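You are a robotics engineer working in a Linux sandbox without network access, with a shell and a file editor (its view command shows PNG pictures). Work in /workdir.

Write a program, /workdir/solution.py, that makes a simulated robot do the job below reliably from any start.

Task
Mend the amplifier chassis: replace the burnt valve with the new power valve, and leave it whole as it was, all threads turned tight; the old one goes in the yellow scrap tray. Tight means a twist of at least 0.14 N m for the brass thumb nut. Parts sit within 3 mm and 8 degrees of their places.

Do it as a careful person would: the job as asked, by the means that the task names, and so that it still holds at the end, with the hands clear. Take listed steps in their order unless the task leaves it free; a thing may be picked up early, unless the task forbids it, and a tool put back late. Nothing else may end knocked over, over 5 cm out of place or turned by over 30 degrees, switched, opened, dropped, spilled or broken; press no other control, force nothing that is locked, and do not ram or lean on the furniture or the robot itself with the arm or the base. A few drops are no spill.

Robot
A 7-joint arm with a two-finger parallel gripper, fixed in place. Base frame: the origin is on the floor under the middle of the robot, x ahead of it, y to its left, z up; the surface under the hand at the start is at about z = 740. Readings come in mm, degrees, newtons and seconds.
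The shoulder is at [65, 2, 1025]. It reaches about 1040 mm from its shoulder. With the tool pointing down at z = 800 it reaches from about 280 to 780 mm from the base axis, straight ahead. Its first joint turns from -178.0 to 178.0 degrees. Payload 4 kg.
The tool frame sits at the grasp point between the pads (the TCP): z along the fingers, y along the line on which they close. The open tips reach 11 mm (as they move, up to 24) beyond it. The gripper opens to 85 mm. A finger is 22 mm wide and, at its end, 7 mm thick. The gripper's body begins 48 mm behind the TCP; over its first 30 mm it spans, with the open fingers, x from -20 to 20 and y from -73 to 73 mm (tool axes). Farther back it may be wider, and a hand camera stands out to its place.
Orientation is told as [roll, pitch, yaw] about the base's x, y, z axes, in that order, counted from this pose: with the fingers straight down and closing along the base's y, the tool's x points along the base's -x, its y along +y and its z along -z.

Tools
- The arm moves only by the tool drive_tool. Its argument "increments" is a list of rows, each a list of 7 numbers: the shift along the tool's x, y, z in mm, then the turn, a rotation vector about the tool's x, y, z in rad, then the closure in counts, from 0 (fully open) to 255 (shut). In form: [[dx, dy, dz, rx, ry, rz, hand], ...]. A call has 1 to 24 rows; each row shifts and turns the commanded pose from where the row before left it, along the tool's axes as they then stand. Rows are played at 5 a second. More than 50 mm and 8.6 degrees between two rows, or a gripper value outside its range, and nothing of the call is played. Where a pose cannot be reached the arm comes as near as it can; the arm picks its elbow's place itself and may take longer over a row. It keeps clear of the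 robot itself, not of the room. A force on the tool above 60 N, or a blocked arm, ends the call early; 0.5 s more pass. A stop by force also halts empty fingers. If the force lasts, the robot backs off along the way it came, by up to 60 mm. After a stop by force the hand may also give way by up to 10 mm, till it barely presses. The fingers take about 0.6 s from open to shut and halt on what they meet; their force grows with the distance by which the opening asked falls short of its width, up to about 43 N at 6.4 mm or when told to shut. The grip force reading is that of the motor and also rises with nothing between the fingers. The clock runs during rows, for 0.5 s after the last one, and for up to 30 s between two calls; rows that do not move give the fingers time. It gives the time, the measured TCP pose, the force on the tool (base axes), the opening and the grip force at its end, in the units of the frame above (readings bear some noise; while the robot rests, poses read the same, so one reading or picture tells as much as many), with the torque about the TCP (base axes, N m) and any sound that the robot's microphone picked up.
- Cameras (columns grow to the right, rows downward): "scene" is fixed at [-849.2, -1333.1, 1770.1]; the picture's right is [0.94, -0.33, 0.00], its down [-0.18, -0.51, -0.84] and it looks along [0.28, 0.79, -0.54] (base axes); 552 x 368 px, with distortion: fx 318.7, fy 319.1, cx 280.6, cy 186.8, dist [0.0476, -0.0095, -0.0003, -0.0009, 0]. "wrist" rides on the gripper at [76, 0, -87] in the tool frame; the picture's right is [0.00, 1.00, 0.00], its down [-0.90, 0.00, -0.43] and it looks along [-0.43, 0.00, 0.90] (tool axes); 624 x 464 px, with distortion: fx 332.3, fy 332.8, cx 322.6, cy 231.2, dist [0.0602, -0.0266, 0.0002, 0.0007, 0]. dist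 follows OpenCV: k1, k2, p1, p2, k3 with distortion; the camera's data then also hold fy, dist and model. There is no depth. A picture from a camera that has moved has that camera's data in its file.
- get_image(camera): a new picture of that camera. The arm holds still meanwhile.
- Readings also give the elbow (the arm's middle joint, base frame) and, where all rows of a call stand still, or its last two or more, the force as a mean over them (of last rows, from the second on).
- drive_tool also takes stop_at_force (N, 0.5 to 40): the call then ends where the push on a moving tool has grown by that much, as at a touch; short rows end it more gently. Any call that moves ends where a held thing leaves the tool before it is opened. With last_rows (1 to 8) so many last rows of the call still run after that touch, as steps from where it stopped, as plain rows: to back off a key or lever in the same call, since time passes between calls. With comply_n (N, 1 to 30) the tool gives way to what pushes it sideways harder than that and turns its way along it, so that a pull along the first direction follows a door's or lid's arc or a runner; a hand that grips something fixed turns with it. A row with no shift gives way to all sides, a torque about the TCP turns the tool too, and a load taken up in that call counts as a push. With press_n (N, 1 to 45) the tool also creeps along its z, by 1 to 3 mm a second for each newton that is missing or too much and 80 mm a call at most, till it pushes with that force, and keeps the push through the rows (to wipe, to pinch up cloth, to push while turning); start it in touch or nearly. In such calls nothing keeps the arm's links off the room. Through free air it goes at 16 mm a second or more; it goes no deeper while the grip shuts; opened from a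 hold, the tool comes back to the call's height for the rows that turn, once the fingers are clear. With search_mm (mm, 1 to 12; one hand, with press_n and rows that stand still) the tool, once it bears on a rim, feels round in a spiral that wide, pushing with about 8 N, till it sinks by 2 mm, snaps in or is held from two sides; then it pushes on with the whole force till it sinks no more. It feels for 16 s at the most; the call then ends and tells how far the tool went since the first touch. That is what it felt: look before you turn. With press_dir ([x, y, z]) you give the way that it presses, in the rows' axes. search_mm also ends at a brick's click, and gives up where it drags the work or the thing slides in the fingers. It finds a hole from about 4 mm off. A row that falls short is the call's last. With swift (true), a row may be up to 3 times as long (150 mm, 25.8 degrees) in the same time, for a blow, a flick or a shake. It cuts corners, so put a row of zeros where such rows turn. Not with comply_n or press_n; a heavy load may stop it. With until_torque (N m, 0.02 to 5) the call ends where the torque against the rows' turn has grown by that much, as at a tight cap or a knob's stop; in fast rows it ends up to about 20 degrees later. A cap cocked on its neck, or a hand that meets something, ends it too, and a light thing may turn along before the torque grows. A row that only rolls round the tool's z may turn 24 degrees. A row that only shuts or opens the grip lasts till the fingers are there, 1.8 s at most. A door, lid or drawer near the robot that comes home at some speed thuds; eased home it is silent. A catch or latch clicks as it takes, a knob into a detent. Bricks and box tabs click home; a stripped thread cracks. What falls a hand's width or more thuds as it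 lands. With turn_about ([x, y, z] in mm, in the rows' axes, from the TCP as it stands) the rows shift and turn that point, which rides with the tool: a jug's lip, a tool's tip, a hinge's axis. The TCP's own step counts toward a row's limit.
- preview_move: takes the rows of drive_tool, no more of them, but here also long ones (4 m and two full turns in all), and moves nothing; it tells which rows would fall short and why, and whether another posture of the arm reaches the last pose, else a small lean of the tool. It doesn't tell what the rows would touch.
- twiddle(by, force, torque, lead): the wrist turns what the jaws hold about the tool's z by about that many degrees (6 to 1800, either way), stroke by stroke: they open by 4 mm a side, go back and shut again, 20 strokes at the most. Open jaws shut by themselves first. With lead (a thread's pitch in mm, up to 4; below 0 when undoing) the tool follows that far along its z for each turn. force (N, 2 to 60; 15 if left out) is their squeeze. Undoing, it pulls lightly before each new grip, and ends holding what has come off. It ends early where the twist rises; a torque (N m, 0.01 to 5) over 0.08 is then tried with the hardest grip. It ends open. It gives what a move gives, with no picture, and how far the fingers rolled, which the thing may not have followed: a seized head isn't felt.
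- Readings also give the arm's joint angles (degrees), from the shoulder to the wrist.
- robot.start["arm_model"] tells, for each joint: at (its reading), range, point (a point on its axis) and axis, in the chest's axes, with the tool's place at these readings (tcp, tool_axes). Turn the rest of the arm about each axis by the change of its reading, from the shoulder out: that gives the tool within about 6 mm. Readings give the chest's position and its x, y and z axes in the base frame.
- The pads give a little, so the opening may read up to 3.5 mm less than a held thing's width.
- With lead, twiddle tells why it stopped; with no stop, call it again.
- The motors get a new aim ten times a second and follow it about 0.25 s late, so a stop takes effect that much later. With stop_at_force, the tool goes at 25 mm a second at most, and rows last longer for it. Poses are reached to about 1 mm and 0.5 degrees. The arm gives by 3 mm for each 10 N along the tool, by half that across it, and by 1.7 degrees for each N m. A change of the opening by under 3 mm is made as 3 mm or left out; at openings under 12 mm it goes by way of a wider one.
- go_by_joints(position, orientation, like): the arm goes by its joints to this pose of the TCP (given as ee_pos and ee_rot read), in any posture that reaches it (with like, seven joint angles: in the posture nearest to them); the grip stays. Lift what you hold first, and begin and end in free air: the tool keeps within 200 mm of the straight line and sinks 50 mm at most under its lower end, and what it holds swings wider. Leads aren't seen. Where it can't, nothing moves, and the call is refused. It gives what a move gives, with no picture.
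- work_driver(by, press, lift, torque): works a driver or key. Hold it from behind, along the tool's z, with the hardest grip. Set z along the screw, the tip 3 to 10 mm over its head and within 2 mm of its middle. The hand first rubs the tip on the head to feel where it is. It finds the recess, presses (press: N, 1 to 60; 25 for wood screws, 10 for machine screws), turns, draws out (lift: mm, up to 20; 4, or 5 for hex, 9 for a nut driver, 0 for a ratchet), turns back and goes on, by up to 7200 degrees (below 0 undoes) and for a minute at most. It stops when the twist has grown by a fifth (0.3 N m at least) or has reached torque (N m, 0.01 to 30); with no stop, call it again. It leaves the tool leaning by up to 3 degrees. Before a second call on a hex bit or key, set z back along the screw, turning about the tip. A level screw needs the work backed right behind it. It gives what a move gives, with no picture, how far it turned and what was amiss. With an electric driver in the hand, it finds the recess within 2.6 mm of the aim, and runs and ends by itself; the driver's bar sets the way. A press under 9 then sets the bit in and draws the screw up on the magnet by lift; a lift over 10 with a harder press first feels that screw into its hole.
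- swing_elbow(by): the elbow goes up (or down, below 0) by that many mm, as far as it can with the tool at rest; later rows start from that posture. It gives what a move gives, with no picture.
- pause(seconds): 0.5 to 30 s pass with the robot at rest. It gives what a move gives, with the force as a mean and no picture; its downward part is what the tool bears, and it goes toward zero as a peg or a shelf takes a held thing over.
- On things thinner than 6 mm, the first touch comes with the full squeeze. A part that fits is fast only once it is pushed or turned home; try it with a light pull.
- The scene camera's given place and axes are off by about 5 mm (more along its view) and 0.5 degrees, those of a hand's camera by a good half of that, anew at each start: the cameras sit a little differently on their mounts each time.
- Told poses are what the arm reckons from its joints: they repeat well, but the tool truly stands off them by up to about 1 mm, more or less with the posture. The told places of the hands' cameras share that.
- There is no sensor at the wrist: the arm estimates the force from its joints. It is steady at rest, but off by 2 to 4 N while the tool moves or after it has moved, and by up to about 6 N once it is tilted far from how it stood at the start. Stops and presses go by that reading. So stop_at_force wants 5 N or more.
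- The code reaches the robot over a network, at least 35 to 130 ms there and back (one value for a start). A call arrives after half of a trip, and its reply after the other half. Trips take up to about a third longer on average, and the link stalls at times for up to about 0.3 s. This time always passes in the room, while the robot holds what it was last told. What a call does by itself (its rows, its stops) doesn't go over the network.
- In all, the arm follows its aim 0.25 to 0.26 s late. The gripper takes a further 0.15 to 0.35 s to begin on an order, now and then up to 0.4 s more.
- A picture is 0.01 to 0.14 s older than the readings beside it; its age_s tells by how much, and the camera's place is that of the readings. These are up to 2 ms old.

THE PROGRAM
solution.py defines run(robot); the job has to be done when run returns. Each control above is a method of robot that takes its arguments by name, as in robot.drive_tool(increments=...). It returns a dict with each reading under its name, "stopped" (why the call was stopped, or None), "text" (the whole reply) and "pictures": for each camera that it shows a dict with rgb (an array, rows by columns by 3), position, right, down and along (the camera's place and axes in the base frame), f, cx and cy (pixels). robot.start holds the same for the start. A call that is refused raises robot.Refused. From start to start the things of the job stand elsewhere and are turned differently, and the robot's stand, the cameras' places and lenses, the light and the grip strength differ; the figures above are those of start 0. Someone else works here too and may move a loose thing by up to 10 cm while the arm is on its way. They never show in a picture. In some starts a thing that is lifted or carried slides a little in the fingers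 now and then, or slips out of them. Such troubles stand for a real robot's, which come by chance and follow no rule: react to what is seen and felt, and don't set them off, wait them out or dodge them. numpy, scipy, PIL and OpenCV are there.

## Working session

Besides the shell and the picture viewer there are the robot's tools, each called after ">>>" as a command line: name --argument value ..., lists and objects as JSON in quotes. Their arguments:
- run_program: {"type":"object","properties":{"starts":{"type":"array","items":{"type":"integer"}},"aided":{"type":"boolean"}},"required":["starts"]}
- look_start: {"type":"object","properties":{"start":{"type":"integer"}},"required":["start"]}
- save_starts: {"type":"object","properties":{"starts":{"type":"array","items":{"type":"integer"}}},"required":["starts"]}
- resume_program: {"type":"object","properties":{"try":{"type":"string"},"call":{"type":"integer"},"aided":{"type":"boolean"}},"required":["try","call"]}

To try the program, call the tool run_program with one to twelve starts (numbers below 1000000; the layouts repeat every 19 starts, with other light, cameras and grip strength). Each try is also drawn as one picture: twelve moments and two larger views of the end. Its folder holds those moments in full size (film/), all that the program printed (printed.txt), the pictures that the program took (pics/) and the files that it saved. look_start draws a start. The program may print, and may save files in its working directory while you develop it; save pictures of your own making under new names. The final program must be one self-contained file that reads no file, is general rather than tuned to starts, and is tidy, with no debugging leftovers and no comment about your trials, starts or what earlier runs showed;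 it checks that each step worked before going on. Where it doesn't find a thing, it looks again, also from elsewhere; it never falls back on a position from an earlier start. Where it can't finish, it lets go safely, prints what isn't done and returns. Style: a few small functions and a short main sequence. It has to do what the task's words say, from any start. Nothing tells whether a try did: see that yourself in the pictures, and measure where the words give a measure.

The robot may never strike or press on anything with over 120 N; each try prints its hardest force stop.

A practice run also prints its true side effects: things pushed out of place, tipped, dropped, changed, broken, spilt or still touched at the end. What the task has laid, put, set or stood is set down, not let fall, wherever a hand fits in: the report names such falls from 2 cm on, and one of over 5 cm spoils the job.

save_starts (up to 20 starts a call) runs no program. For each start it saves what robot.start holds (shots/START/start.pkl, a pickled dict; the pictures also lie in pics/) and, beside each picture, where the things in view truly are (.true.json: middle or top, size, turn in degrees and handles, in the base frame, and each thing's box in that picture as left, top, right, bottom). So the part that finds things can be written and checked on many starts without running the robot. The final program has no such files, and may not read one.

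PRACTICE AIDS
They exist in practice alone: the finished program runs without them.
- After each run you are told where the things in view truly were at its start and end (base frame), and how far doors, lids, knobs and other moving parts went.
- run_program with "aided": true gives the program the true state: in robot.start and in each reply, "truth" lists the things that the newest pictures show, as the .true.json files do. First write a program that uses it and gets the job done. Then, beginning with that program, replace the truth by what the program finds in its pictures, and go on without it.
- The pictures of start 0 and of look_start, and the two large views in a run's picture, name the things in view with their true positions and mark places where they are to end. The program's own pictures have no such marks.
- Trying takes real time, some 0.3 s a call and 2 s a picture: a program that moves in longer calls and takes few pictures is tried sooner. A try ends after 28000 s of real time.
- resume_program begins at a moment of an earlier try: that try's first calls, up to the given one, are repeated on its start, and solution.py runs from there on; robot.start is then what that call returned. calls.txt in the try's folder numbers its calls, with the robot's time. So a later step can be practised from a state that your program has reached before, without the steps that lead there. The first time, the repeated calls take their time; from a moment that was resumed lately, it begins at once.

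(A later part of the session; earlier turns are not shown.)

>>> run_program --starts '[1,3,4,6,8,13,16,17]' --aided true

```text
start 1: the program ran to its end; ended at 13 s after 9 calls; force stops 0; side effects: none; picture: runs/009_start1/film.png
truly, at the start (base frame, mm): amplifier chassis middle [253.0, 487.0, 829.0], turned -16.0 degrees; red valve guard middle [247.0, 465.0, 885.0], turned -16.0 degrees; power valve middle [220.0, 473.0, 841.0], turned -16.0 degrees; power valve middle [460.0, 620.0, 765.0], turned 100.0 degrees; brass thumb nut middle [314.0, 446.0, 900.0], turned -16.0 degrees; burnt valve middle [274.0, 458.0, 841.0], turned -16.0 degrees; yellow scrap tray inside top [482.0, 441.0, 754.0], turned 0.0 degrees; yellow scrap tray middle [482.0, 441.0, 762.0], turned 0.0 degrees
truly, at the end (base frame, mm): amplifier chassis middle [253.0, 487.0, 829.0], turned -16.0 degrees; red valve guard middle [247.0, 465.0, 885.0], turned -16.0 degrees; power valve middle [460.0, 620.0, 765.0], turned 100.0 degrees; brass thumb nut middle [314.0, 446.0, 900.0], turned -16.0 degrees; burnt valve middle [274.0, 458.0, 841.0], turned -16.0 degrees; yellow scrap tray middle [482.0, 441.0, 762.0], turned 0.0 degrees; amplifier board middle [261.0, 517.0, 753.0], turned 0.0 degrees
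  [look 0] find_board<_run_module_as_main
    t4 travel<view_of<find_board [327.7, 251.8, 1121.0] [0.2, 47.8, -75.1] F [-1.1, -0.4, 0.7] Tz -0.1 w 85.2 q [16, 4, 12, 107, -48, 83, 113] 
  [look 1] view_of<find_board<_run_module_as_main
board 254.6 519.5 0.0 yaw -0.6
guard 0.6528171896934509 244.1 469.6 893.0 yaw -16.6
      TRUE red valve guard [247.0, 465.0, 885.0] -16.0 0
tray 0.7663000822067261 478.9 445.3 770.0 yaw -0.6
      TRUE yellow scrap tray inside [482.0, 441.0, 754.0] 0.0 None
      TRUE yellow scrap tray [482.0, 441.0, 762.0] 0.0 0
    t8 travel<view_of<_run_module_as_main [306.7, 358.9, 1019.7] [-0.6, 47.2, -60.2] F [-0.1, -0.1, 1.7] Tz 0.0 w 85.2 q [28, 20, 5, 106, -52, 71, 123] 
  [look 2] view_of<_run_module_as_main
    t11 travel<view_of<_run_module_as_main [471.6, 517.3, 896.4] [0.0, 37.5, -89.9] F [-0.5, -1.4, 1.3] Tz 0.01 w 85.2 q [45, 42, 11, 87, -59, 42, 94] 
  [look 3] view_of<_run_module_as_main
      TRUE power valve [460.0, 620.0, 765.0] 100.0 92
    t13 travel<view_of<_run_module_as_main [528.7, 510.0, 805.4] [1.0, 67.3, -59.1] F [0.4, 0.7, 1.8] Tz 0.1 w 85.2 q [20, 78, -8, 48, -59, 78, 124] 
  [look 4] view_of<_run_module_as_main
      TRUE power valve [460.0, 620.0, 765.0] 100.0 92

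start 3: the program ran to its end; ended at 32 s after 22 calls; force stops 0; side effects: none; picture: runs/009_start3/film.png
truly, at the start (base frame, mm): amplifier chassis middle [302.0, -509.0, 829.0], turned -139.0 degrees; red valve guard middle [288.0, -492.0, 885.0], turned -139.0 degrees; power valve middle [309.0, -474.0, 841.0], turned -139.0 degrees; power valve middle [189.0, -760.0, 765.0], turned 56.0 degrees; brass thumb nut middle [340.0, -446.0, 900.0], turned -139.0 degrees; brass thumb nut middle [235.0, -539.0, 900.0], turned -139.0 degrees; burnt valve middle [267.0, -511.0, 841.0], turned -139.0 degrees; yellow scrap tray inside top [66.0, -621.0, 754.0], turned -136.0 degrees; amplifier board middle [277.0, -520.0, 753.0], turned -136.0 degrees
truly, at the end (base frame, mm): amplifier chassis middle [302.0, -509.0, 829.0], turned -139.0 degrees; red valve guard middle [288.0, -492.0, 885.0], turned -139.0 degrees; power valve middle [309.0, -474.0, 841.0], turned -139.0 degrees; power valve middle [189.0, -760.0, 765.0], turned 56.0 degrees; brass thumb nut middle [235.0, -539.0, 900.0], turned -139.0 degrees; burnt valve middle [267.0, -511.0, 841.0], turned -139.0 degrees; yellow scrap tray inside top [66.0, -621.0, 754.0], turned -136.0 degrees; yellow scrap tray middle [66.0, -621.0, 762.0], turned -136.0 degrees; amplifier board middle [277.0, -520.0, 753.0], turned -136.0 degrees; amplifier leaflet middle [440.0, -743.0, 873.0], turned -136.0 degrees
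Tz 0.0 w 85.1 q [-9, 7, -2, 103, 47, 81, -110] 
  [look 1] view_of<find_board<_run_module_as_main
    t7 travel<view_of<find_board [347.0, -260.9, 1120.4] [-0.1, 47.5, 74.5] F [-0.4, -0.2, -1.2] Tz 0.14 w 85.1 q [-9, 7, -2, 103, 47, 82, -111] 
  [look 2] view_of<find_board<_run_module_as_main
    t9 travel<view_of<find_board [288.9, -310.9, 1119.9] [-0.1, 47.4, 59.8] F [-0.3, -2.6, -0.2] Tz -0.05 w 85.1 q [-15, 9, 3, 101, 46, 83, -112] 
  [look 3] view_of<find_board<_run_module_as_main
    t12 travel<view_of<find_board [351.8, -251.1, 1120.5] [-0.1, 47.6, 75.4] F [-1.7, -1.0, -2.6] Tz 0.27 w 85.1 q [-7, 7, -3, 103, 47, 83, -112] 
  [look 4] view_of<find_board<_run_module_as_main
    t14 travel<view_of<find_board [345.7, -260.5, 1119.7] [-0.1, 47.5, 74.8] F [-0.2, -0.1, -1.8] Tz 0.24 w 85.1 q [-8, 7, -2, 103, 47, 82, -111] 
  [look 5] view_of<find_board<_run_module_as_main
    t18 travel<view_of<find_board [412.8, -94.9, 1120.2] [0.5, 47.6, 105.2] F [-0.9, 0.2, -1.8] Tz 0.33 w 85.1 q [7, 4, -16, 107, 48, 82, -112] 
  [look 6] view_of<find_board<_run_module_as_main
    t21 travel<view_of<find_board [345.0, -264.3, 1118.8] [0.1, 47.1, 74.8] F [-1.4, -0.6, -2.1] Tz 0.22 w 85.1 q [-8, 7, 0, 103, 47, 81, -110] 
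  [look 7] view_of<find_board<_run_module_as_main
board 273.9 -516.7 0.0 yaw -135.6
guard 0.5734711289405823 286.9 -490.0 893.0 yaw -137.6
      TRUE red valve guard [288.0, -492.0, 885.0] -139.0 0
tray 0.8189904093742371 71.3 -618.6 770.0 yaw -135.6
      TRUE yellow scrap tray inside [66.0, -621.0, 754.0] -136.0 None
    t24 travel<view_of<_run_module_as_main [351.3, -381.0, 1021.6] [-0.1, 47.6, 60.1] F [-0.7, -0.6, -0.1] Tz 0.03 w 85.1 q [-20, 25, 5, 98, 49, 70, -117] 
  [look 8] view_of<_run_module_as_main
    t27 travel<view_of<_run_module_as_main [255.6, -666.6, 948.7] [0.2, 37.3, 45.0] F [0.4, -0.4, -2.3] Tz -0.05 w 85.1 q [-56, 51, 5, 56, 34, 66, -88] 
    t28 travel<view_of<_run_module_as_main [255.1, -667.6, 896.6] [-0.4, 37.9, 45.2] F [-0.7, -0.6, -0.7] Tz 0.02 w 85.1 q [-55, 53, 7, 61, 35, 59, -92] 
  [look 9] view_of<_run_module_as_main
      TRUE power valve [309.0, -474.0, 841.0] -139.0 0
      TRUE power valve [189.0, -760.0, 765.0] 56.0 92
    t32 travel<view_of<_run_module_as_main [175.1, -721.7, 888.1] [0.2, -12.3, -45.3] F [0.3, 1.0, -0.2] Tz 0.13 w 85.1 q [-84, 60, -1, 36, -6, 73, -139] 
  [look 10] view_of<_run_module_as_main
      TRUE power valve [309.0, -474.0, 841.0] -139.0 0
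      TRUE power valve [189.0, -760.0, 765.0] 56.0 92

start 4: the program ran to its end; ended at 14 s after 9 calls; force stops 0; side effects: none; picture: runs/009_start4/film.png
truly, at the start (base frame, mm): amplifier chassis middle [471.0, -506.0, 829.0], turned -178.0 degrees; red valve guard middle [470.0, -484.0, 885.0], turned -178.0 degrees; power valve middle [498.0, -482.0, 841.0], turned -178.0 degrees; power valve middle [223.0, -514.0, 798.0], turned -180.0 degrees; brass thumb nut middle [540.0, -481.0, 900.0], turned -178.0 degrees; brass thumb nut middle [400.0, -486.0, 900.0], turned -178.0 degrees; burnt valve middle [442.0, -485.0, 841.0], turned -178.0 degrees; yellow scrap tray inside top [205.0, -379.0, 754.0], turned -180.0 degrees; yellow scrap tray middle [205.0, -379.0, 762.0], turned -180.0 degrees
truly, at the end (base frame, mm): amplifier chassis middle [471.0, -506.0, 829.0], turned -178.0 degrees; red valve guard middle [470.0, -484.0, 885.0], turned -178.0 degrees; power valve middle [498.0, -482.0, 841.0], turned -178.0 degrees; power valve middle [223.0, -514.0, 798.0], turned -180.0 degrees; brass thumb nut middle [540.0, -481.0, 900.0], turned -178.0 degrees; brass thumb nut middle [400.0, -486.0, 900.0], turned -178.0 degrees; burnt valve middle [442.0, -485.0, 841.0], turned -178.0 degrees; yellow scrap tray inside top [205.0, -379.0, 754.0], turned -180.0 degrees; yellow scrap tray middle [205.0, -379.0, 762.0], turned -180.0 degrees; amplifier board middle [427.0, -454.0, 753.0], turned -180.0 degrees; amplifier leaflet middle [447.0, -726.0, 873.0], turned -179.0 degrees
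  [look 0] find_board<_run_module_as_main
    t5 travel<view_of<find_board [414.4, -404.9, 1205.0] [0.0, 17.7, 105.3] F [1.4, 1.4, 1.2] Tz -0.24 w 85.1 q [-55, 22, -21, 52, 19, 91, -35] 
  [look 1] view_of<find_board<_run_module_as_main
board 428.0 -455.0 0.0 yaw -179.6
guard 0.8188305497169495 472.2 -482.7 893.0 yaw -177.6
      TRUE red valve guard [470.0, -484.0, 885.0] -178.0 0
tray 0.7134586572647095 205.5 -378.5 770.0 yaw -179.6
      TRUE yellow scrap tray inside [205.0, -379.0, 754.0] -180.0 None
    t9 travel<view_of<_run_module_as_main [471.3, -435.5, 1066.5] [0.3, 17.2, 89.7] F [2.3, -0.3, -1.1] Tz -0.15 w 85.1 q [-48, 33, -17, 60, 24, 78, -58] 
  [look 2] view_of<_run_module_as_main
    t11 travel<view_of<_run_module_as_main [250.2, -490.0, 909.6] [-0.5, 27.5, 60.0] F [2.4, 0.5, 2.0] Tz -0.22 w 85.1 q [-54, 29, 0, 100, 37, 42, -91] 
  [look 3] view_of<_run_module_as_main
      TRUE power valve [498.0, -482.0, 841.0] -178.0 0
      TRUE power valve [223.0, -514.0, 798.0] -180.0 0
    t14 travel<view_of<_run_module_as_main [216.9, -548.1, 889.7] [0.1, -2.4, 45.2] F [0.8, -0.3, -0.3] Tz -0.22 w 85.1 q [-81, 44, -13, 70, 7, 67, -65] 
  [look 4] view_of<_run_module_as_main
      TRUE power valve [498.0, -482.0, 841.0] -178.0 0
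      TRUE power valve [223.0, -514.0, 798.0] -180.0 0

start 6: the program ran to its end; ended at 16 s after 9 calls; force stops 0; side effects: none; picture: runs/009_start6/film.png
truly, at the start (base frame, mm): amplifier chassis middle [153.0, 527.0, 829.0], turned -43.0 degrees; red valve guard middle [138.0, 510.0, 885.0], turned -43.0 degrees; power valve middle [117.0, 529.0, 841.0], turned -43.0 degrees; power valve middle [437.0, 469.0, 765.0], turned 33.0 degrees; brass thumb nut middle [87.0, 558.0, 900.0], turned -43.0 degrees; brass thumb nut middle [189.0, 463.0, 900.0], turned -43.0 degrees; burnt valve middle [158.0, 491.0, 841.0], turned -43.0 degrees; yellow scrap tray inside top [339.0, 355.0, 754.0], turned 122.0 degrees
truly, at the end (base frame, mm): amplifier chassis middle [153.0, 527.0, 829.0], turned -43.0 degrees; red valve guard middle [138.0, 510.0, 885.0], turned -43.0 degrees; power valve middle [117.0, 529.0, 841.0], turned -43.0 degrees; power valve middle [437.0, 469.0, 765.0], turned 33.0 degrees; brass thumb nut middle [87.0, 558.0, 900.0], turned -43.0 degrees; burnt valve middle [158.0, 491.0, 841.0], turned -43.0 degrees; yellow scrap tray inside top [339.0, 355.0, 754.0], turned 122.0 degrees; yellow scrap tray middle [339.0, 355.0, 762.0], turned 122.0 degrees; amplifier board middle [207.0, 549.0, 753.0], turned -48.0 degrees; amplifier leaflet middle [417.0, 749.0, 873.0], turned -42.0 degrees
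  [look 0] find_board<_run_module_as_main
    t6 travel<view_of<find_board [186.4, 506.4, 1203.6] [-0.3, 17.2, -120.3] F [0.1, -0.8, 1.5] Tz -0.02 w 85.2 q [52, 23, -48, 57, 27, 91, -32] 
  [look 1] view_of<find_board<_run_module_as_main
board 210.0 543.7 0.0 yaw -47.9
guard 0.8163582682609558 140.4 510.4 893.0 yaw -43.9
      TRUE red valve guard [138.0, 510.0, 885.0] -43.0 0
tray 0.7618505358695984 340.7 354.5 770.0 yaw 123.1
      TRUE yellow scrap tray inside [339.0, 355.0, 754.0] 122.0 None
    t9 travel<view_of<_run_module_as_main [101.5, 486.7, 1067.1] [0.2, 17.8, -149.8] F [0.9, 1.1, -0.1] Tz -0.04 w 85.2 q [68, 23, -40, 81, 33, 77, -82] 
  [look 2] view_of<_run_module_as_main
    t13 travel<view_of<_run_module_as_main [372.9, 499.8, 910.4] [0.0, 27.3, 135.3] F [-1.3, -0.2, -0.9] Tz -0.04 w 85.2 q [64, 54, -14, 53, 35, 88, -125] 
  [look 3] view_of<_run_module_as_main
      TRUE power valve [117.0, 529.0, 841.0] -43.0 0
      TRUE power valve [437.0, 469.0, 765.0] 33.0 92
    t16 travel<view_of<_run_module_as_main [425.2, 452.7, 890.5] [-0.4, -2.4, 89.8] F [0.1, -0.5, -0.8] Tz 0.05 w 85.2 q [41, 44, -17, 71, 12, 63, -149] 
  [look 4] view_of<_run_module_as_main
      TRUE power valve [117.0, 529.0, 841.0] -43.0 0
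      TRUE power valve [437.0, 469.0, 765.0] 33.0 92

start 8: the program ran to its end; ended at 25 s after 11 calls; force stops 0; side effects: none; picture: runs/009_start8/film.png
truly, at the start (base frame, mm): amplifier chassis middle [512.0, 375.0, 829.0], turned -14.0 degrees; red valve guard middle [506.0, 353.0, 885.0], turned -14.0 degrees; power valve middle [479.0, 360.0, 841.0], turned -14.0 degrees; power valve middle [809.0, 246.0, 765.0], turned 26.0 degrees; brass thumb nut middle [438.0, 370.0, 900.0], turned -14.0 degrees; brass thumb nut middle [574.0, 336.0, 900.0], turned -14.0 degrees; burnt valve middle [533.0, 347.0, 841.0], turned -14.0 degrees; yellow scrap tray inside top [675.0, 119.0, 754.0], turned -45.0 degrees
truly, at the end (base frame, mm): amplifier chassis middle [512.0, 375.0, 829.0], turned -14.0 degrees; red valve guard middle [506.0, 353.0, 885.0], turned -14.0 degrees; power valve middle [809.0, 246.0, 765.0], turned 26.0 degrees; brass thumb nut middle [438.0, 370.0, 900.0], turned -14.0 degrees; yellow scrap tray inside top [675.0, 119.0, 754.0], turned -45.0 degrees; yellow scrap tray middle [675.0, 119.0, 762.0], turned -45.0 degrees; amplifier board middle [572.0, 329.0, 753.0], turned -45.0 degrees; amplifier leaflet middle [803.0, 502.0, 873.0], turned -51.0 degrees
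  [look 0] find_board<_run_module_as_main
    t6 travel<view_of<find_board [312.3, 399.9, 1120.4] [-0.1, 47.3, 164.6] F [-1.3, 0.1, -1.2] Tz -0.02 w 85.0 q [58, 28, -43, 82, 60, 101, -119] 
  [look 1] view_of<find_board<_run_module_as_main
board 579.4 325.6 0.0 yaw -45.1
guard 0.7611246705055237 508.8 351.3 893.0 yaw -15.1
      TRUE red valve guard [506.0, 353.0, 885.0] -14.0 0
tray 0.7642382383346558 672.3 121.8 770.0 yaw -45.1
      TRUE yellow scrap tray inside [675.0, 119.0, 754.0] -45.0 None
    t11 travel<view_of<_run_module_as_main [468.8, 374.9, 1068.4] [-0.1, 17.5, 150.4] F [-1.4, 0.7, 0.5] Tz 0.03 w 85.0 q [30, 38, -46, 61, 43, 93, -98] 
  [look 2] view_of<_run_module_as_main
    t14 travel<view_of<_run_module_as_main [730.2, 306.9, 895.5] [0.0, 37.4, 134.6] F [-0.2, 1.7, 0.1] Tz -0.19 w 85.0 q [32, 68, -27, 32, 63, 85, -97] 
  [look 3] view_of<_run_module_as_main
      TRUE power valve [809.0, 246.0, 765.0] 26.0 92
    t16 travel<view_of<_run_module_as_main [729.9, 307.3, 948.3] [-0.1, 37.3, 134.6] F [-0.9, 0.5, -1.4] Tz -0.11 w 85.0 q [34, 66, -27, 26, 62, 90, -91] 
    t23 by_joints<swing<travel [716.0, 156.8, 947.1] [0.4, 67.3, -134.5] F [-0.7, 0.3, -1.4] Tz -0.13 w 85.0 q [-7, 43, -2, 104, 68, -49, -32] 
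    t25 travel<view_of<_run_module_as_main [715.0, 158.9, 804.9] [0.2, 67.7, -135.0] F [-1.0, -0.3, -0.7] Tz -0.06 w 85.0 q [-6, 61, -1, 102, 56, -57, -13] 
  [look 4] view_of<_run_module_as_main
      TRUE power valve [809.0, 246.0, 765.0] 26.0 92

start 13: the program ran to its end; ended at 36 s after 19 calls; force stops 0; side effects: none; picture: runs/009_start13/film.png
truly, at the start (base frame, mm): amplifier chassis middle [384.0, -478.0, 829.0], turned -143.0 degrees; red valve guard middle [370.0, -460.0, 885.0], turned -143.0 degrees; power valve middle [392.0, -443.0, 841.0], turned -143.0 degrees; power valve middle [215.0, -837.0, 765.0], turned 81.0 degrees; brass thumb nut middle [426.0, -417.0, 900.0], turned -143.0 degrees; brass thumb nut middle [314.0, -502.0, 900.0], turned -143.0 degrees; burnt valve middle [348.0, -477.0, 841.0], turned -143.0 degrees; yellow scrap tray inside top [97.0, -705.0, 754.0], turned -133.0 degrees
truly, at the end (base frame, mm): amplifier chassis middle [384.0, -478.0, 829.0], turned -143.0 degrees; red valve guard middle [370.0, -460.0, 885.0], turned -143.0 degrees; power valve middle [392.0, -443.0, 841.0], turned -143.0 degrees; power valve middle [215.0, -837.0, 765.0], turned 81.0 degrees; burnt valve middle [348.0, -477.0, 841.0], turned -143.0 degrees; yellow scrap tray inside top [97.0, -705.0, 754.0], turned -133.0 degrees; yellow scrap tray middle [97.0, -705.0, 762.0], turned -133.0 degrees; amplifier board middle [303.0, -593.0, 753.0], turned -133.0 degrees; amplifier leaflet middle [534.0, -764.0, 873.0], turned -136.0 degrees
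  [look 0] find_board<_run_module_as_main
    t4 travel<view_of<find_board [300.7, -331.5, 1120.1] [0.0, 47.4, 90.1] F [1.7, -3.2, 1.0] Tz 0.0 w 85.0 q [-48, -3, -22, 115, 50, 56, -89] 
  [look 1] view_of<find_board<_run_module_as_main
    t7 travel<view_of<find_board [307.0, -333.9, 1120.5] [0.1, 47.4, 90.1] F [-0.4, -1.7, 0.2] Tz 0.11 w 85.0 q [-47, -2, -22, 114, 51, 57, -89] 
  [look 2] view_of<find_board<_run_module_as_main
    t11 travel<view_of<find_board [15.6, -341.8, 1119.6] [-0.4, 47.7, 29.5] F [0.2, -0.4, -1.0] Tz -0.07 w 85.0 q [-61, -2, -5, 114, 48, 78, -109] 
  [look 3] view_of<find_board<_run_module_as_main
    t15 travel<view_of<find_board [288.7, -310.5, 1121.1] [0.1, 47.3, 59.9] F [0.4, -1.9, -0.4] Tz -0.12 w 85.0 q [-43, 11, -29, 100, 50, 89, -116] 
  [look 4] view_of<find_board<_run_module_as_main
    t18 travel<view_of<find_board [375.9, -342.6, 1119.7] [0.4, 47.4, 75.4] F [-0.6, -1.2, -1.7] Tz 0.22 w 85.0 q [-43, 16, -32, 95, 56, 82, -107] 
  [look 5] view_of<find_board<_run_module_as_main
board 305.8 -598.0 0.0 yaw -132.1
guard 0.7132172584533691 372.4 -461.5 893.0 yaw -142.1
      TRUE red valve guard [370.0, -460.0, 885.0] -143.0 0
tray 0.7705089449882507 105.1 -703.8 770.0 yaw -132.1
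      TRUE yellow scrap tray inside [97.0, -705.0, 754.0] -133.0 None
    t21 travel<view_of<_run_module_as_main [435.8, -351.2, 1021.3] [-0.4, 47.6, 59.8] F [0.3, -1.6, -1.0] Tz 0.01 w 85.0 q [-33, 36, -27, 83, 59, 90, -126] 
  [look 6] view_of<_run_module_as_main
    t26 travel<view_of<_run_module_as_main [282.8, -737.8, 895.7] [-0.3, 37.4, 60.1] F [0.3, -0.6, -0.4] Tz 0.03 w 85.0 q [-70, 60, -24, 50, 61, 63, -84] 
  [look 7] view_of<_run_module_as_main
      TRUE power valve [392.0, -443.0, 841.0] -143.0 0
      TRUE power valve [215.0, -837.0, 765.0] 81.0 92
    t28 travel<view_of<_run_module_as_main [282.3, -738.4, 948.3] [-0.4, 37.4, 60.1] F [-0.4, -0.8, -0.5] Tz -0.07 w 85.0 q [-70, 58, -26, 45, 60, 68, -79] 
    t34 by_joints<swing<travel [173.3, -720.2, 947.3] [-0.2, 67.3, 119.8] F [-2.0, -2.2, 1.1] Tz 0.55 w 85.0 q [-94, 44, 0, 100, 51, -40, -28] 
    t36 travel<view_of<_run_module_as_main [174.1, -720.1, 805.5] [0.9, 67.9, 120.9] F [0.1, -3.5, 1.4] Tz 0.53 w 85.0 q [-92, 62, 2, 99, 39, -54, -14] 
  [look 8] view_of<_run_module_as_main
      TRUE power valve [392.0, -443.0, 841.0] -143.0 0
      TRUE power valve [215.0, -837.0, 765.0] 81.0 92

start 16: the program ran to its end; ended at 24 s after 11 calls; force stops 0; side effects: none; picture: runs/009_start16/film.png
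truly, at the start (base frame, mm): amplifier chassis middle [547.0, -414.0, 829.0], turned -97.0 degrees; red valve guard middle [525.0, -412.0, 885.0], turned -97.0 degrees; power valve middle [528.0, -384.0, 841.0], turned -97.0 degrees; power valve middle [408.0, -757.0, 765.0], turned 88.0 degrees; burnt valve middle [521.0, -440.0, 841.0], turned -97.0 degrees; yellow scrap tray inside top [278.0, -606.0, 754.0], turned -135.0 degrees
truly, at the end (base frame, mm): amplifier chassis middle [547.0, -414.0, 829.0], turned -97.0 degrees; red valve guard middle [525.0, -412.0, 885.0], turned -97.0 degrees; power valve middle [528.0, -384.0, 841.0], turned -97.0 degrees; power valve middle [408.0, -757.0, 765.0], turned 88.0 degrees; yellow scrap tray inside top [278.0, -606.0, 754.0], turned -135.0 degrees; yellow scrap tray middle [278.0, -606.0, 762.0], turned -135.0 degrees; amplifier board middle [488.0, -502.0, 753.0], turned -135.0 degrees; ukulele neck middle [510.0, -527.0, 493.0], turned -135.0 degrees; amplifier leaflet middle [749.0, -649.0, 873.0], turned -129.0 degrees; brown carton right bottom flap middle [430.0, -592.0, 391.0], turned to 1.0 degrees (shut 90.0, open 0.0); ukulele board middle [578.0, -593.0, 479.0], turned -135.0 degrees
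truly, parts that move: brown carton right bottom flap turns from 90 (shut) to 0 (open) degrees: 1 at the start, 1 to 1 on the way, 1 at the end
  [look 0] find_board<_run_module_as_main
    t5 travel<view_of<find_board [417.4, -238.9, 1119.5] [-0.1, 47.4, 104.8] F [-1.4, -3.1, 1.4] Tz 0.04 w 85.2 q [-48, 3, -46, 109, 54, 63, -96] 
  [look 1] view_of<find_board<_run_module_as_main
board 487.5 -508.5 0.0 yaw -135.0
guard 0.7479425668716431 522.9 -413.7 893.0 yaw -97.0
      TRUE red valve guard [525.0, -412.0, 885.0] -97.0 0
tray 0.7745953798294067 277.5 -603.9 770.0 yaw -132.0
      TRUE yellow scrap tray inside [278.0, -606.0, 754.0] -135.0 None
    t10 travel<view_of<_run_module_as_main [555.5, -290.5, 1020.2] [0.3, 47.7, 75.4] F [-1.8, -2.6, 0.6] Tz -0.14 w 85.2 q [-25, 45, -37, 71, 68, 95, -121] 
  [look 2] view_of<_run_module_as_main
    t13 travel<view_of<_run_module_as_main [450.4, -644.7, 895.4] [-0.1, 37.1, 60.2] F [-1.0, 0.4, 0.1] Tz -0.12 w 85.2 q [-54, 67, -34, 38, 69, 79, -93] 
  [look 3] view_of<_run_module_as_main
      TRUE power valve [528.0, -384.0, 841.0] -97.0 0
      TRUE power valve [408.0, -757.0, 765.0] 88.0 92
    t15 travel<view_of<_run_module_as_main [451.2, -644.6, 948.8] [-0.3, 37.2, 60.2] F [-1.2, -1.4, 0.1] Tz -0.21 w 85.2 q [-52, 64, -33, 33, 67, 84, -87] 
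    t22 by_joints<swing<travel [319.0, -645.2, 947.4] [-0.2, 67.3, 134.9] F [0.1, -3.7, 1.0] Tz 0.44 w 85.2 q [-83, 42, -1, 106, 53, -44, -26] 
    t24 travel<view_of<_run_module_as_main [320.4, -645.1, 804.9] [0.2, 67.8, 135.2] F [-0.5, -3.6, 1.9] Tz 0.39 w 85.2 q [-81, 61, 2, 104, 42, -57, -11] 
  [look 4] view_of<_run_module_as_main
      TRUE power valve [528.0, -384.0, 841.0] -97.0 0
      TRUE power valve [408.0, -757.0, 765.0] 88.0 92

start 17: the program ran to its end; ended at 19 s after 9 calls; force stops 0; side effects: none; picture: runs/009_start17/film.png
truly, at the start (base frame, mm): amplifier chassis middle [404.0, 425.0, 829.0], turned -50.0 degrees; red valve guard middle [386.0, 411.0, 885.0], turned -50.0 degrees; power valve middle [368.0, 432.0, 841.0], turned -50.0 degrees; power valve middle [660.0, 254.0, 765.0], turned 42.0 degrees; brass thumb nut middle [431.0, 357.0, 900.0], turned -50.0 degrees; burnt valve middle [404.0, 389.0, 841.0], turned -50.0 degrees; yellow scrap tray inside top [536.0, 116.0, 754.0], turned -47.0 degrees
truly, at the end (base frame, mm): amplifier chassis middle [404.0, 425.0, 829.0], turned -50.0 degrees; red valve guard middle [386.0, 411.0, 885.0], turned -50.0 degrees; power valve middle [368.0, 432.0, 841.0], turned -50.0 degrees; power valve middle [660.0, 254.0, 765.0], turned 42.0 degrees; brass thumb nut middle [431.0, 357.0, 900.0], turned -50.0 degrees; burnt valve middle [404.0, 389.0, 841.0], turned -50.0 degrees; yellow scrap tray inside top [536.0, 116.0, 754.0], turned -47.0 degrees; yellow scrap tray middle [536.0, 116.0, 762.0], turned -47.0 degrees; amplifier board middle [439.0, 330.0, 753.0], turned -47.0 degrees; amplifier leaflet middle [625.0, 534.0, 873.0], turned -44.0 degrees
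  [look 0] find_board<_run_module_as_main
    t7 by_joints<swing<travel [425.7, 284.9, 1203.7] [0.0, 17.3, -104.7] F [0.2, -2.4, 0.7] Tz -0.04 w 85.2 q [29, 11, 0, 66, -12, 89, 44] 
  [look 1] view_of<find_board<_run_module_as_main
board 445.0 328.3 0.0 yaw -47.3
guard 0.8394948244094849 386.0 409.9 893.0 yaw -51.3
      TRUE red valve guard [386.0, 411.0, 885.0] -50.0 0
tray 0.6918537616729736 534.3 116.7 770.0 yaw -47.3
      TRUE yellow scrap tray inside [536.0, 116.0, 754.0] -47.0 None
    t12 travel<view_of<_run_module_as_main [386.7, 365.3, 1067.3] [0.1, 17.5, -90.3] F [0.3, -0.8, 0.0] Tz -0.14 w 85.2 q [34, 16, -6, 85, -12, 66, 52] 
  [look 2] view_of<_run_module_as_main
    t15 travel<view_of<_run_module_as_main [625.5, 172.1, 910.2] [-0.5, 27.7, -120.2] F [-0.2, -2.0, -0.7] Tz -0.07 w 85.2 q [3, 35, -2, 90, -32, 42, 76] 
  [look 3] view_of<_run_module_as_main
      TRUE power valve [368.0, 432.0, 841.0] -50.0 0
      TRUE power valve [660.0, 254.0, 765.0] 42.0 92
    t19 travel<view_of<_run_module_as_main [662.8, 231.5, 889.1] [0.3, -2.9, -45.0] F [-2.3, -0.3, 0.2] Tz 0.01 w 85.2 q [20, 52, -3, 52, 5, 73, 110] 
  [look 4] view_of<_run_module_as_main
      TRUE power valve [368.0, 432.0, 841.0] -50.0 0
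      TRUE power valve [660.0, 254.0, 765.0] 42.0 92
```

```bash
cd /workdir && ls && wc -l src/*.py && cat src/10_base.py src/20_hand.py src/25_parts.py
```

```text
__pycache__
build.sh
dev.py
devtail.py
dump.py
geo.py
kin.py
lib.py
m0.npy
mont.py
pics
runs
shots
solution.py
src
start0
t1.py
t2.py
t3.py
t4.py
t5.py
truths.py
vm.py
x1.py
   86 src/10_base.py
  121 src/20_hand.py
   79 src/25_parts.py
  157 src/30_view.py
  187 src/40_arm.py
   48 src/50_bench.py
  678 total
"""Replace the burnt valve of the amplifier chassis and close it up again.

Lengths are in mm and angles in degrees. A pose is a 4 x 4 matrix in the base frame.
"""
from dataclasses import dataclass
from functools import lru_cache
from itertools import product

import cv2
import numpy as np
from scipy.optimize import least_squares
from scipy.spatial.transform import Rotation


class Failed(Exception):
    """A step that could not be done."""


# ---------------------------------------------------------------- geometry

def shift(x=0.0, y=0.0, z=0.0):
    pose = np.eye(4)
    pose[:3, 3] = x, y, z
    return pose


def turn(axis, degrees):
    i, j = {"x": (1, 2), "y": (2, 0), "z": (0, 1)}[axis]
    c, s = np.cos(np.radians(degrees)), np.sin(np.radians(degrees))
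    pose = np.eye(4)
    pose[i, i], pose[i, j], pose[j, i], pose[j, j] = c, -s, s, c
    return pose


def flat(x, y, yaw=0.0, z=0.0):
    return shift(x, y, z) @ turn("z", yaw)


def twist(six):
    """The pose of a shift and a rotation vector."""
    pose = shift(*six[:3])
    pose[:3, :3] = Rotation.from_rotvec(six[3:], degrees=True).as_matrix()
    return pose


inv = np.linalg.inv
norm = np.linalg.norm


def place(pose, points):
    return np.asarray(points, float) @ pose[:3, :3].T + pose[:3, 3]


def wrap(degrees):
    return (degrees + 180) % 360 - 180


def bearing(vector):
    return np.degrees(np.arctan2(vector[1], vector[0]))


def gap(a, b):
    """Distance and angle between two poses."""
    step = inv(a) @ b
    return norm(step[:3, 3]), np.degrees(Rotation.from_matrix(step[:3, :3]).magnitude())


def between(a, b, part):
    step = inv(a) @ b
    return a @ twist(part * np.r_[step[:3, 3], Rotation.from_matrix(step[:3, :3]).as_rotvec(degrees=True)])


def circle(x, y, z, radius, count=36):
    angle = np.linspace(0, 2 * np.pi, count + 1)
    return np.c_[x + radius * np.cos(angle), y + radius * np.sin(angle), np.full(count + 1, z)]


def line(a, b, count=12):
    return np.linspace(a, b, count + 1)


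def rectangle(x, y, z, length, width, count=12):
    """The four sides of a rectangle without their corners."""
    a, b, c, d = length / 2, width / 2, length / 2 - 4, width / 2 - 4
    return ([line((x - c, y + s, z), (x + c, y + s, z), count) for s in (-b, b)]
            + [line((x + s, y - d, z), (x + s, y + d, z), count) for s in (-a, a)])


# ---------------------------------------------------------------- the robot's shape and reach

DOWN = turn("y", 180)
SHOULDER = np.array([60.0, 0.0, 1025.0])
UPPER_ARM, FOREARM, HAND = 420.7, 314.4, 309.5
JOINT_LOW = np.array([-175, -126, -175, 2, -175, -117, -175])
JOINT_HIGH = np.array([175, 126, 175, 145, 175, 117, 175])
CAMERA = shift(76, 0, -87) @ turn("y", -25.5)
OPEN = 85.3


def fingertip(opening):
    """How far the fingers reach beyond the TCP."""
    return np.sqrt(57.15 ** 2 - (opening / 2 - 5.2) ** 2) - 32.5


def finger_boxes(opening):
    """Pad, finger and links of both sides as (low, high) corners in the tool frame."""
    y, z = opening / 2, fingertip(opening)
    right = [((-11, y, z - 38), (11, y + 7.5, z)),
             ((-9, y + 6, z - 38), (9, y + 14, z - 14)),
             ((-14, y + 3, z - 52), (14, y + 24, z - 36)),
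             ((-20, y + 3, z - 66), (20, y + 36, z - 46))]
    return right + [((a[0], -b[1], a[2]), (b[0], -a[1], b[2])) for a, b in right]


def box_points(low, high, pitch):
    """Points all over the surface of a box."""
    axes = [np.linspace(a, b, int(np.ceil((b - a) / pitch)) + 1) for a, b in zip(low, high)]
    grid = np.stack(np.meshgrid(*axes), -1).reshape(-1, 3)
    return grid[((grid == low) | (grid == high)).any(axis=1)]


@lru_cache(maxsize=None)
def hand_points(opening):
    """The surface of fingers, gripper body, camera and wrist in the tool frame."""
    bulk = [((-20, -68, -100), (20, 68, -48)), ((30, -32, -135), (102, 32, -76))]
    rings = [circle(0, 0, z, 40 if z > -140 else 50, 16) for z in range(-78, -370, -24)]
    return np.vstack([box_points(low, high, 7) for low, high in finger_boxes(opening)]
                     + [box_points(low, high, 16) for low, high in bulk] + rings)


def unit(vectors):
    return vectors / (norm(vectors, axis=-1, keepdims=True) + 1e-9)


def dot(a, b):
    return np.sum(a * b, axis=-1)


def joint_angles(poses, swings):
    """Joint angles [swing, pose, joint] with the elbow swung aside from upright; NaN where out of reach."""
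    poses = np.asarray(poses)
    tool_y, tool_z = poses[:, :3, 1], poses[:, :3, 2]
    wrist = poses[:, :3, 3] - HAND * tool_z - SHOULDER
    far, out = norm(wrist, axis=1, keepdims=True), unit(wrist)
    along = (UPPER_ARM ** 2 - FOREARM ** 2 + far ** 2) / (2 * far)
    aside = np.sqrt(np.where(along < UPPER_ARM, UPPER_ARM ** 2 - along ** 2, np.nan))
    up = unit([0, 0, 1] - out[:, 2:] * out)
    swing = np.radians(swings)[:, None, None]
    elbow = along * out + aside * (np.cos(swing) * up + np.sin(swing) * np.cross(out, up))
    upper, fore = unit(elbow), unit(wrist - elbow)
    axis4 = unit(np.cross(upper, fore))
    axis2, axis6 = (axis * np.where(dot(axis, axis4) < 0, -1, 1)[..., None]
                    for axis in (unit(np.cross([0, 0, 1], upper)), unit(np.cross(fore, tool_z))))
    z, y = np.array([0, 0, 1]), np.array([0, 1, 0])
    turns = ((y, axis2, z), (z, upper, axis2), (axis2, axis4, -upper), (upper, fore, axis4),
             (axis4, axis6, -fore), (fore, tool_z, axis6), (axis6, -tool_y, -tool_z))
    return np.degrees(np.stack([np.arctan2(dot(np.cross(a, b), axis), dot(a, b)) for a, b, axis in turns], -1))


def tool_pose(q):
    return (shift(*SHOULDER) @ turn("z", q[0]) @ turn("y", q[1]) @ turn("z", -q[2]) @ shift(z=UPPER_ARM)
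            @ turn("y", q[3]) @ turn("z", -q[4]) @ shift(z=FOREARM)
            @ turn("y", q[5]) @ turn("z", 180 - q[6]) @ shift(z=HAND))


def posture(poses):
    """The least strained way through neighbouring poses: its strain (inf if none) and its joint angles."""
    swings = np.arange(-40, 41, 10)
    q = joint_angles(poses, swings)
    margin = np.nan_to_num(np.minimum(q - JOINT_LOW, JOINT_HIGH - q)).min(axis=1)
    jump = np.nan_to_num(np.abs(np.diff(q, axis=1, prepend=q[:, :1]))).max(axis=(1, 2))
    strain = (np.abs(swings) / 25 + np.sum(np.clip(1 - margin / 30, 0, 1) ** 2, axis=1) * 4
              + np.clip(1 - np.nan_to_num(np.abs(q[..., 5])).min(axis=1) / 20, 0, 1) * 2)
    strain[(margin.min(axis=1) < 6) | (jump > 50)] = np.inf
    return strain.min(), q[np.argmin(strain)]


def steps_between(a, b, length=25, angle=8):
    far, turned = gap(a, b)
    count = max(1, int(np.ceil(max(far / length, turned / angle))))
    return [between(a, b, i / count) for i in range(count + 1)]


@dataclass
class Solid:
    """An upright obstacle: a rectangle around the pose, grown by a radius, up to a height."""
    pose: np.ndarray
    half: tuple
    top: float
    radius: float = 0.0

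    def distance(self, points):
        aside = np.abs((points[:, :2] - self.pose[:2, 3]) @ self.pose[:2, :2]) - self.half
        aside = norm(np.maximum(aside, 0), axis=1) + np.minimum(aside.max(axis=1), 0) - self.radius
        above = points[:, 2] - self.top
        return np.where((aside > 0) & (above > 0), np.hypot(aside, above), np.maximum(aside, above))


def clearance(pose, points, solids):
    """The least distance, counted up to 40 mm, from points that ride with the pose to the solids."""
    points = place(pose, points)
    least = 40.0
    for solid in solids:
        low = points[points[:, 2] < solid.top + least]
        if len(low):
            least = min(least, solid.distance(low).min())
    return least


# ---------------------------------------------------------------- the things of the job

MAT, BLOCK_TOP, TRAY_FLOOR, TRAY_RIM = 750.0, 766.5, 754.0, 774.0
PLATE, SOCKET, GUARD_TOP, STUD_TOP = 805.0, 810.0, 893.0, 908.0
GUARD_HEIGHT, NUT_HEIGHT = 17.0, 13.0
STUD_X, SOCKET_X = 70.0, 28.0
BLOCK_ON_BOARD = shift(205, 60, BLOCK_TOP)
CLEAR_HEIGHT = STUD_TOP + 25

# Board and chassis have x to the right and y to the back; the chassis has its origin between the studs.
# Nut and guard have their origin in their top face. A valve has it under its base, z up, the stripe toward -y.
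VALVE_POINTS = np.vstack([circle(0, 0, z, r, 12) for z, r in
                          ((-14, 4), (-10, 10), (0, 15.4), (10, 15.4), (21, 15.4), (35, 14), (50, 14), (64, 14), (76, 5))])
GUARD_POINTS = box_points((-84, -23, -GUARD_HEIGHT), (84, 23, 0), 12)
NUT_POINTS = np.vstack([circle(0, 0, z, 11, 12) for z in (0, -NUT_HEIGHT)])


def board_solids(board):
    """The block, and the leaflet that leans back behind the board."""
    leaflet = [Solid(board @ shift(12, 270 + 25 * i), (225, 105), 785 + 44 * i) for i in range(6)]
    return [Solid(board @ BLOCK_ON_BOARD, (26, 26), BLOCK_TOP)] + leaflet


def chassis_solids(chassis):
    """Body, knobs, the row of transformers and cans, and the two posts."""
    boxes = [(30, (130, 70), PLATE), (-48, (105, 10), 792), (72, (125, 29), 867)]
    return ([Solid(chassis @ shift(y=y), half, top) for y, half, top in boxes]
            + [Solid(chassis @ shift(x), (0, 0), STUD_TOP, 6) for x in (-STUD_X, STUD_X)])


def tray_solids(tray):
    return ([Solid(tray, (65, 50), TRAY_FLOOR)]
            + [Solid(tray @ shift(x=x), (2, 50), TRAY_RIM) for x in (-63, 63)]
            + [Solid(tray @ shift(y=y), (65, 2), TRAY_RIM) for y in (-48, 48)])


def valve_solid(valve):
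    if valve[2, 2] > 0.7:
        return Solid(flat(*valve[:2, 3]), (0, 0), valve[2, 3] + 76, 15.5)
    return Solid(flat(*place(valve, (0, 0, 31))[:2], bearing(valve[:2, 2])), (32, 0), valve[2, 3] + 16, 15.5)


def nut_outline(view):
    return [circle(0, 0, 0, 11)]


def guard_outline(view):
    slots = [line((x + side, -12, 0), (x + side, 12, 0), 2) for x in SLOT_X for side in (-2.1, 2.1)]
    return rectangle(0, 0, 0, 168, 46, 10) + slots + [circle(x, 0, 0, 3.4, 16) for x in (-STUD_X, STUD_X)]


SLOT_X = np.linspace(-41.5, 41.5, 10)


def chassis_outline(eye):
    return rectangle(0, 30, PLATE, 260, 140, 20) + [circle(-14, 72, 863, 15.4, 24), circle(30, 72, 857, 9.4, 16)]


def block_outline(eye):
    return rectangle(0, 0, 0, 52, 52, 8) + [circle(0, 0, 0, 10.6, 24)]


def valve_outline(eye):
    """The valve's silhouette and the near rims of its base, for an eye in the valve's frame."""
    far = norm(eye[:2])
    curves = []
    for radius, low, high in ((15.4, 1, 20), (14, 26, 63)):
        x = radius ** 2 / max(far, radius + 1)
        y = np.sqrt(radius ** 2 - x ** 2)
        curves += [line((x, side, low), (x, side, high), 6) for side in (-y, y)]
    angle = np.radians(np.linspace(-75, 75, 13))[:, None]
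    curves += [15.4 * (np.cos(angle) * (1, 0, 0) + np.sin(angle) * (0, 1, 0)) + (0, 0, z) for z in (0, 20.5)]
    sight = np.array([far, 0, (eye[2] - 63.8) * 14 / 12])
    toward, near = unit(sight), 14 / norm(sight)
    rim = np.cos(angle * 1.2) * (-toward[2], 0, toward[0]) + np.sin(angle * 1.2) * (0, 1, 0)
    curves.append((near * toward + np.sqrt(1 - near ** 2) * rim) * (14, 14, 12) + (0, 0, 63.8))
    return [place(turn("z", bearing(eye)), curve) for curve in curves]
```

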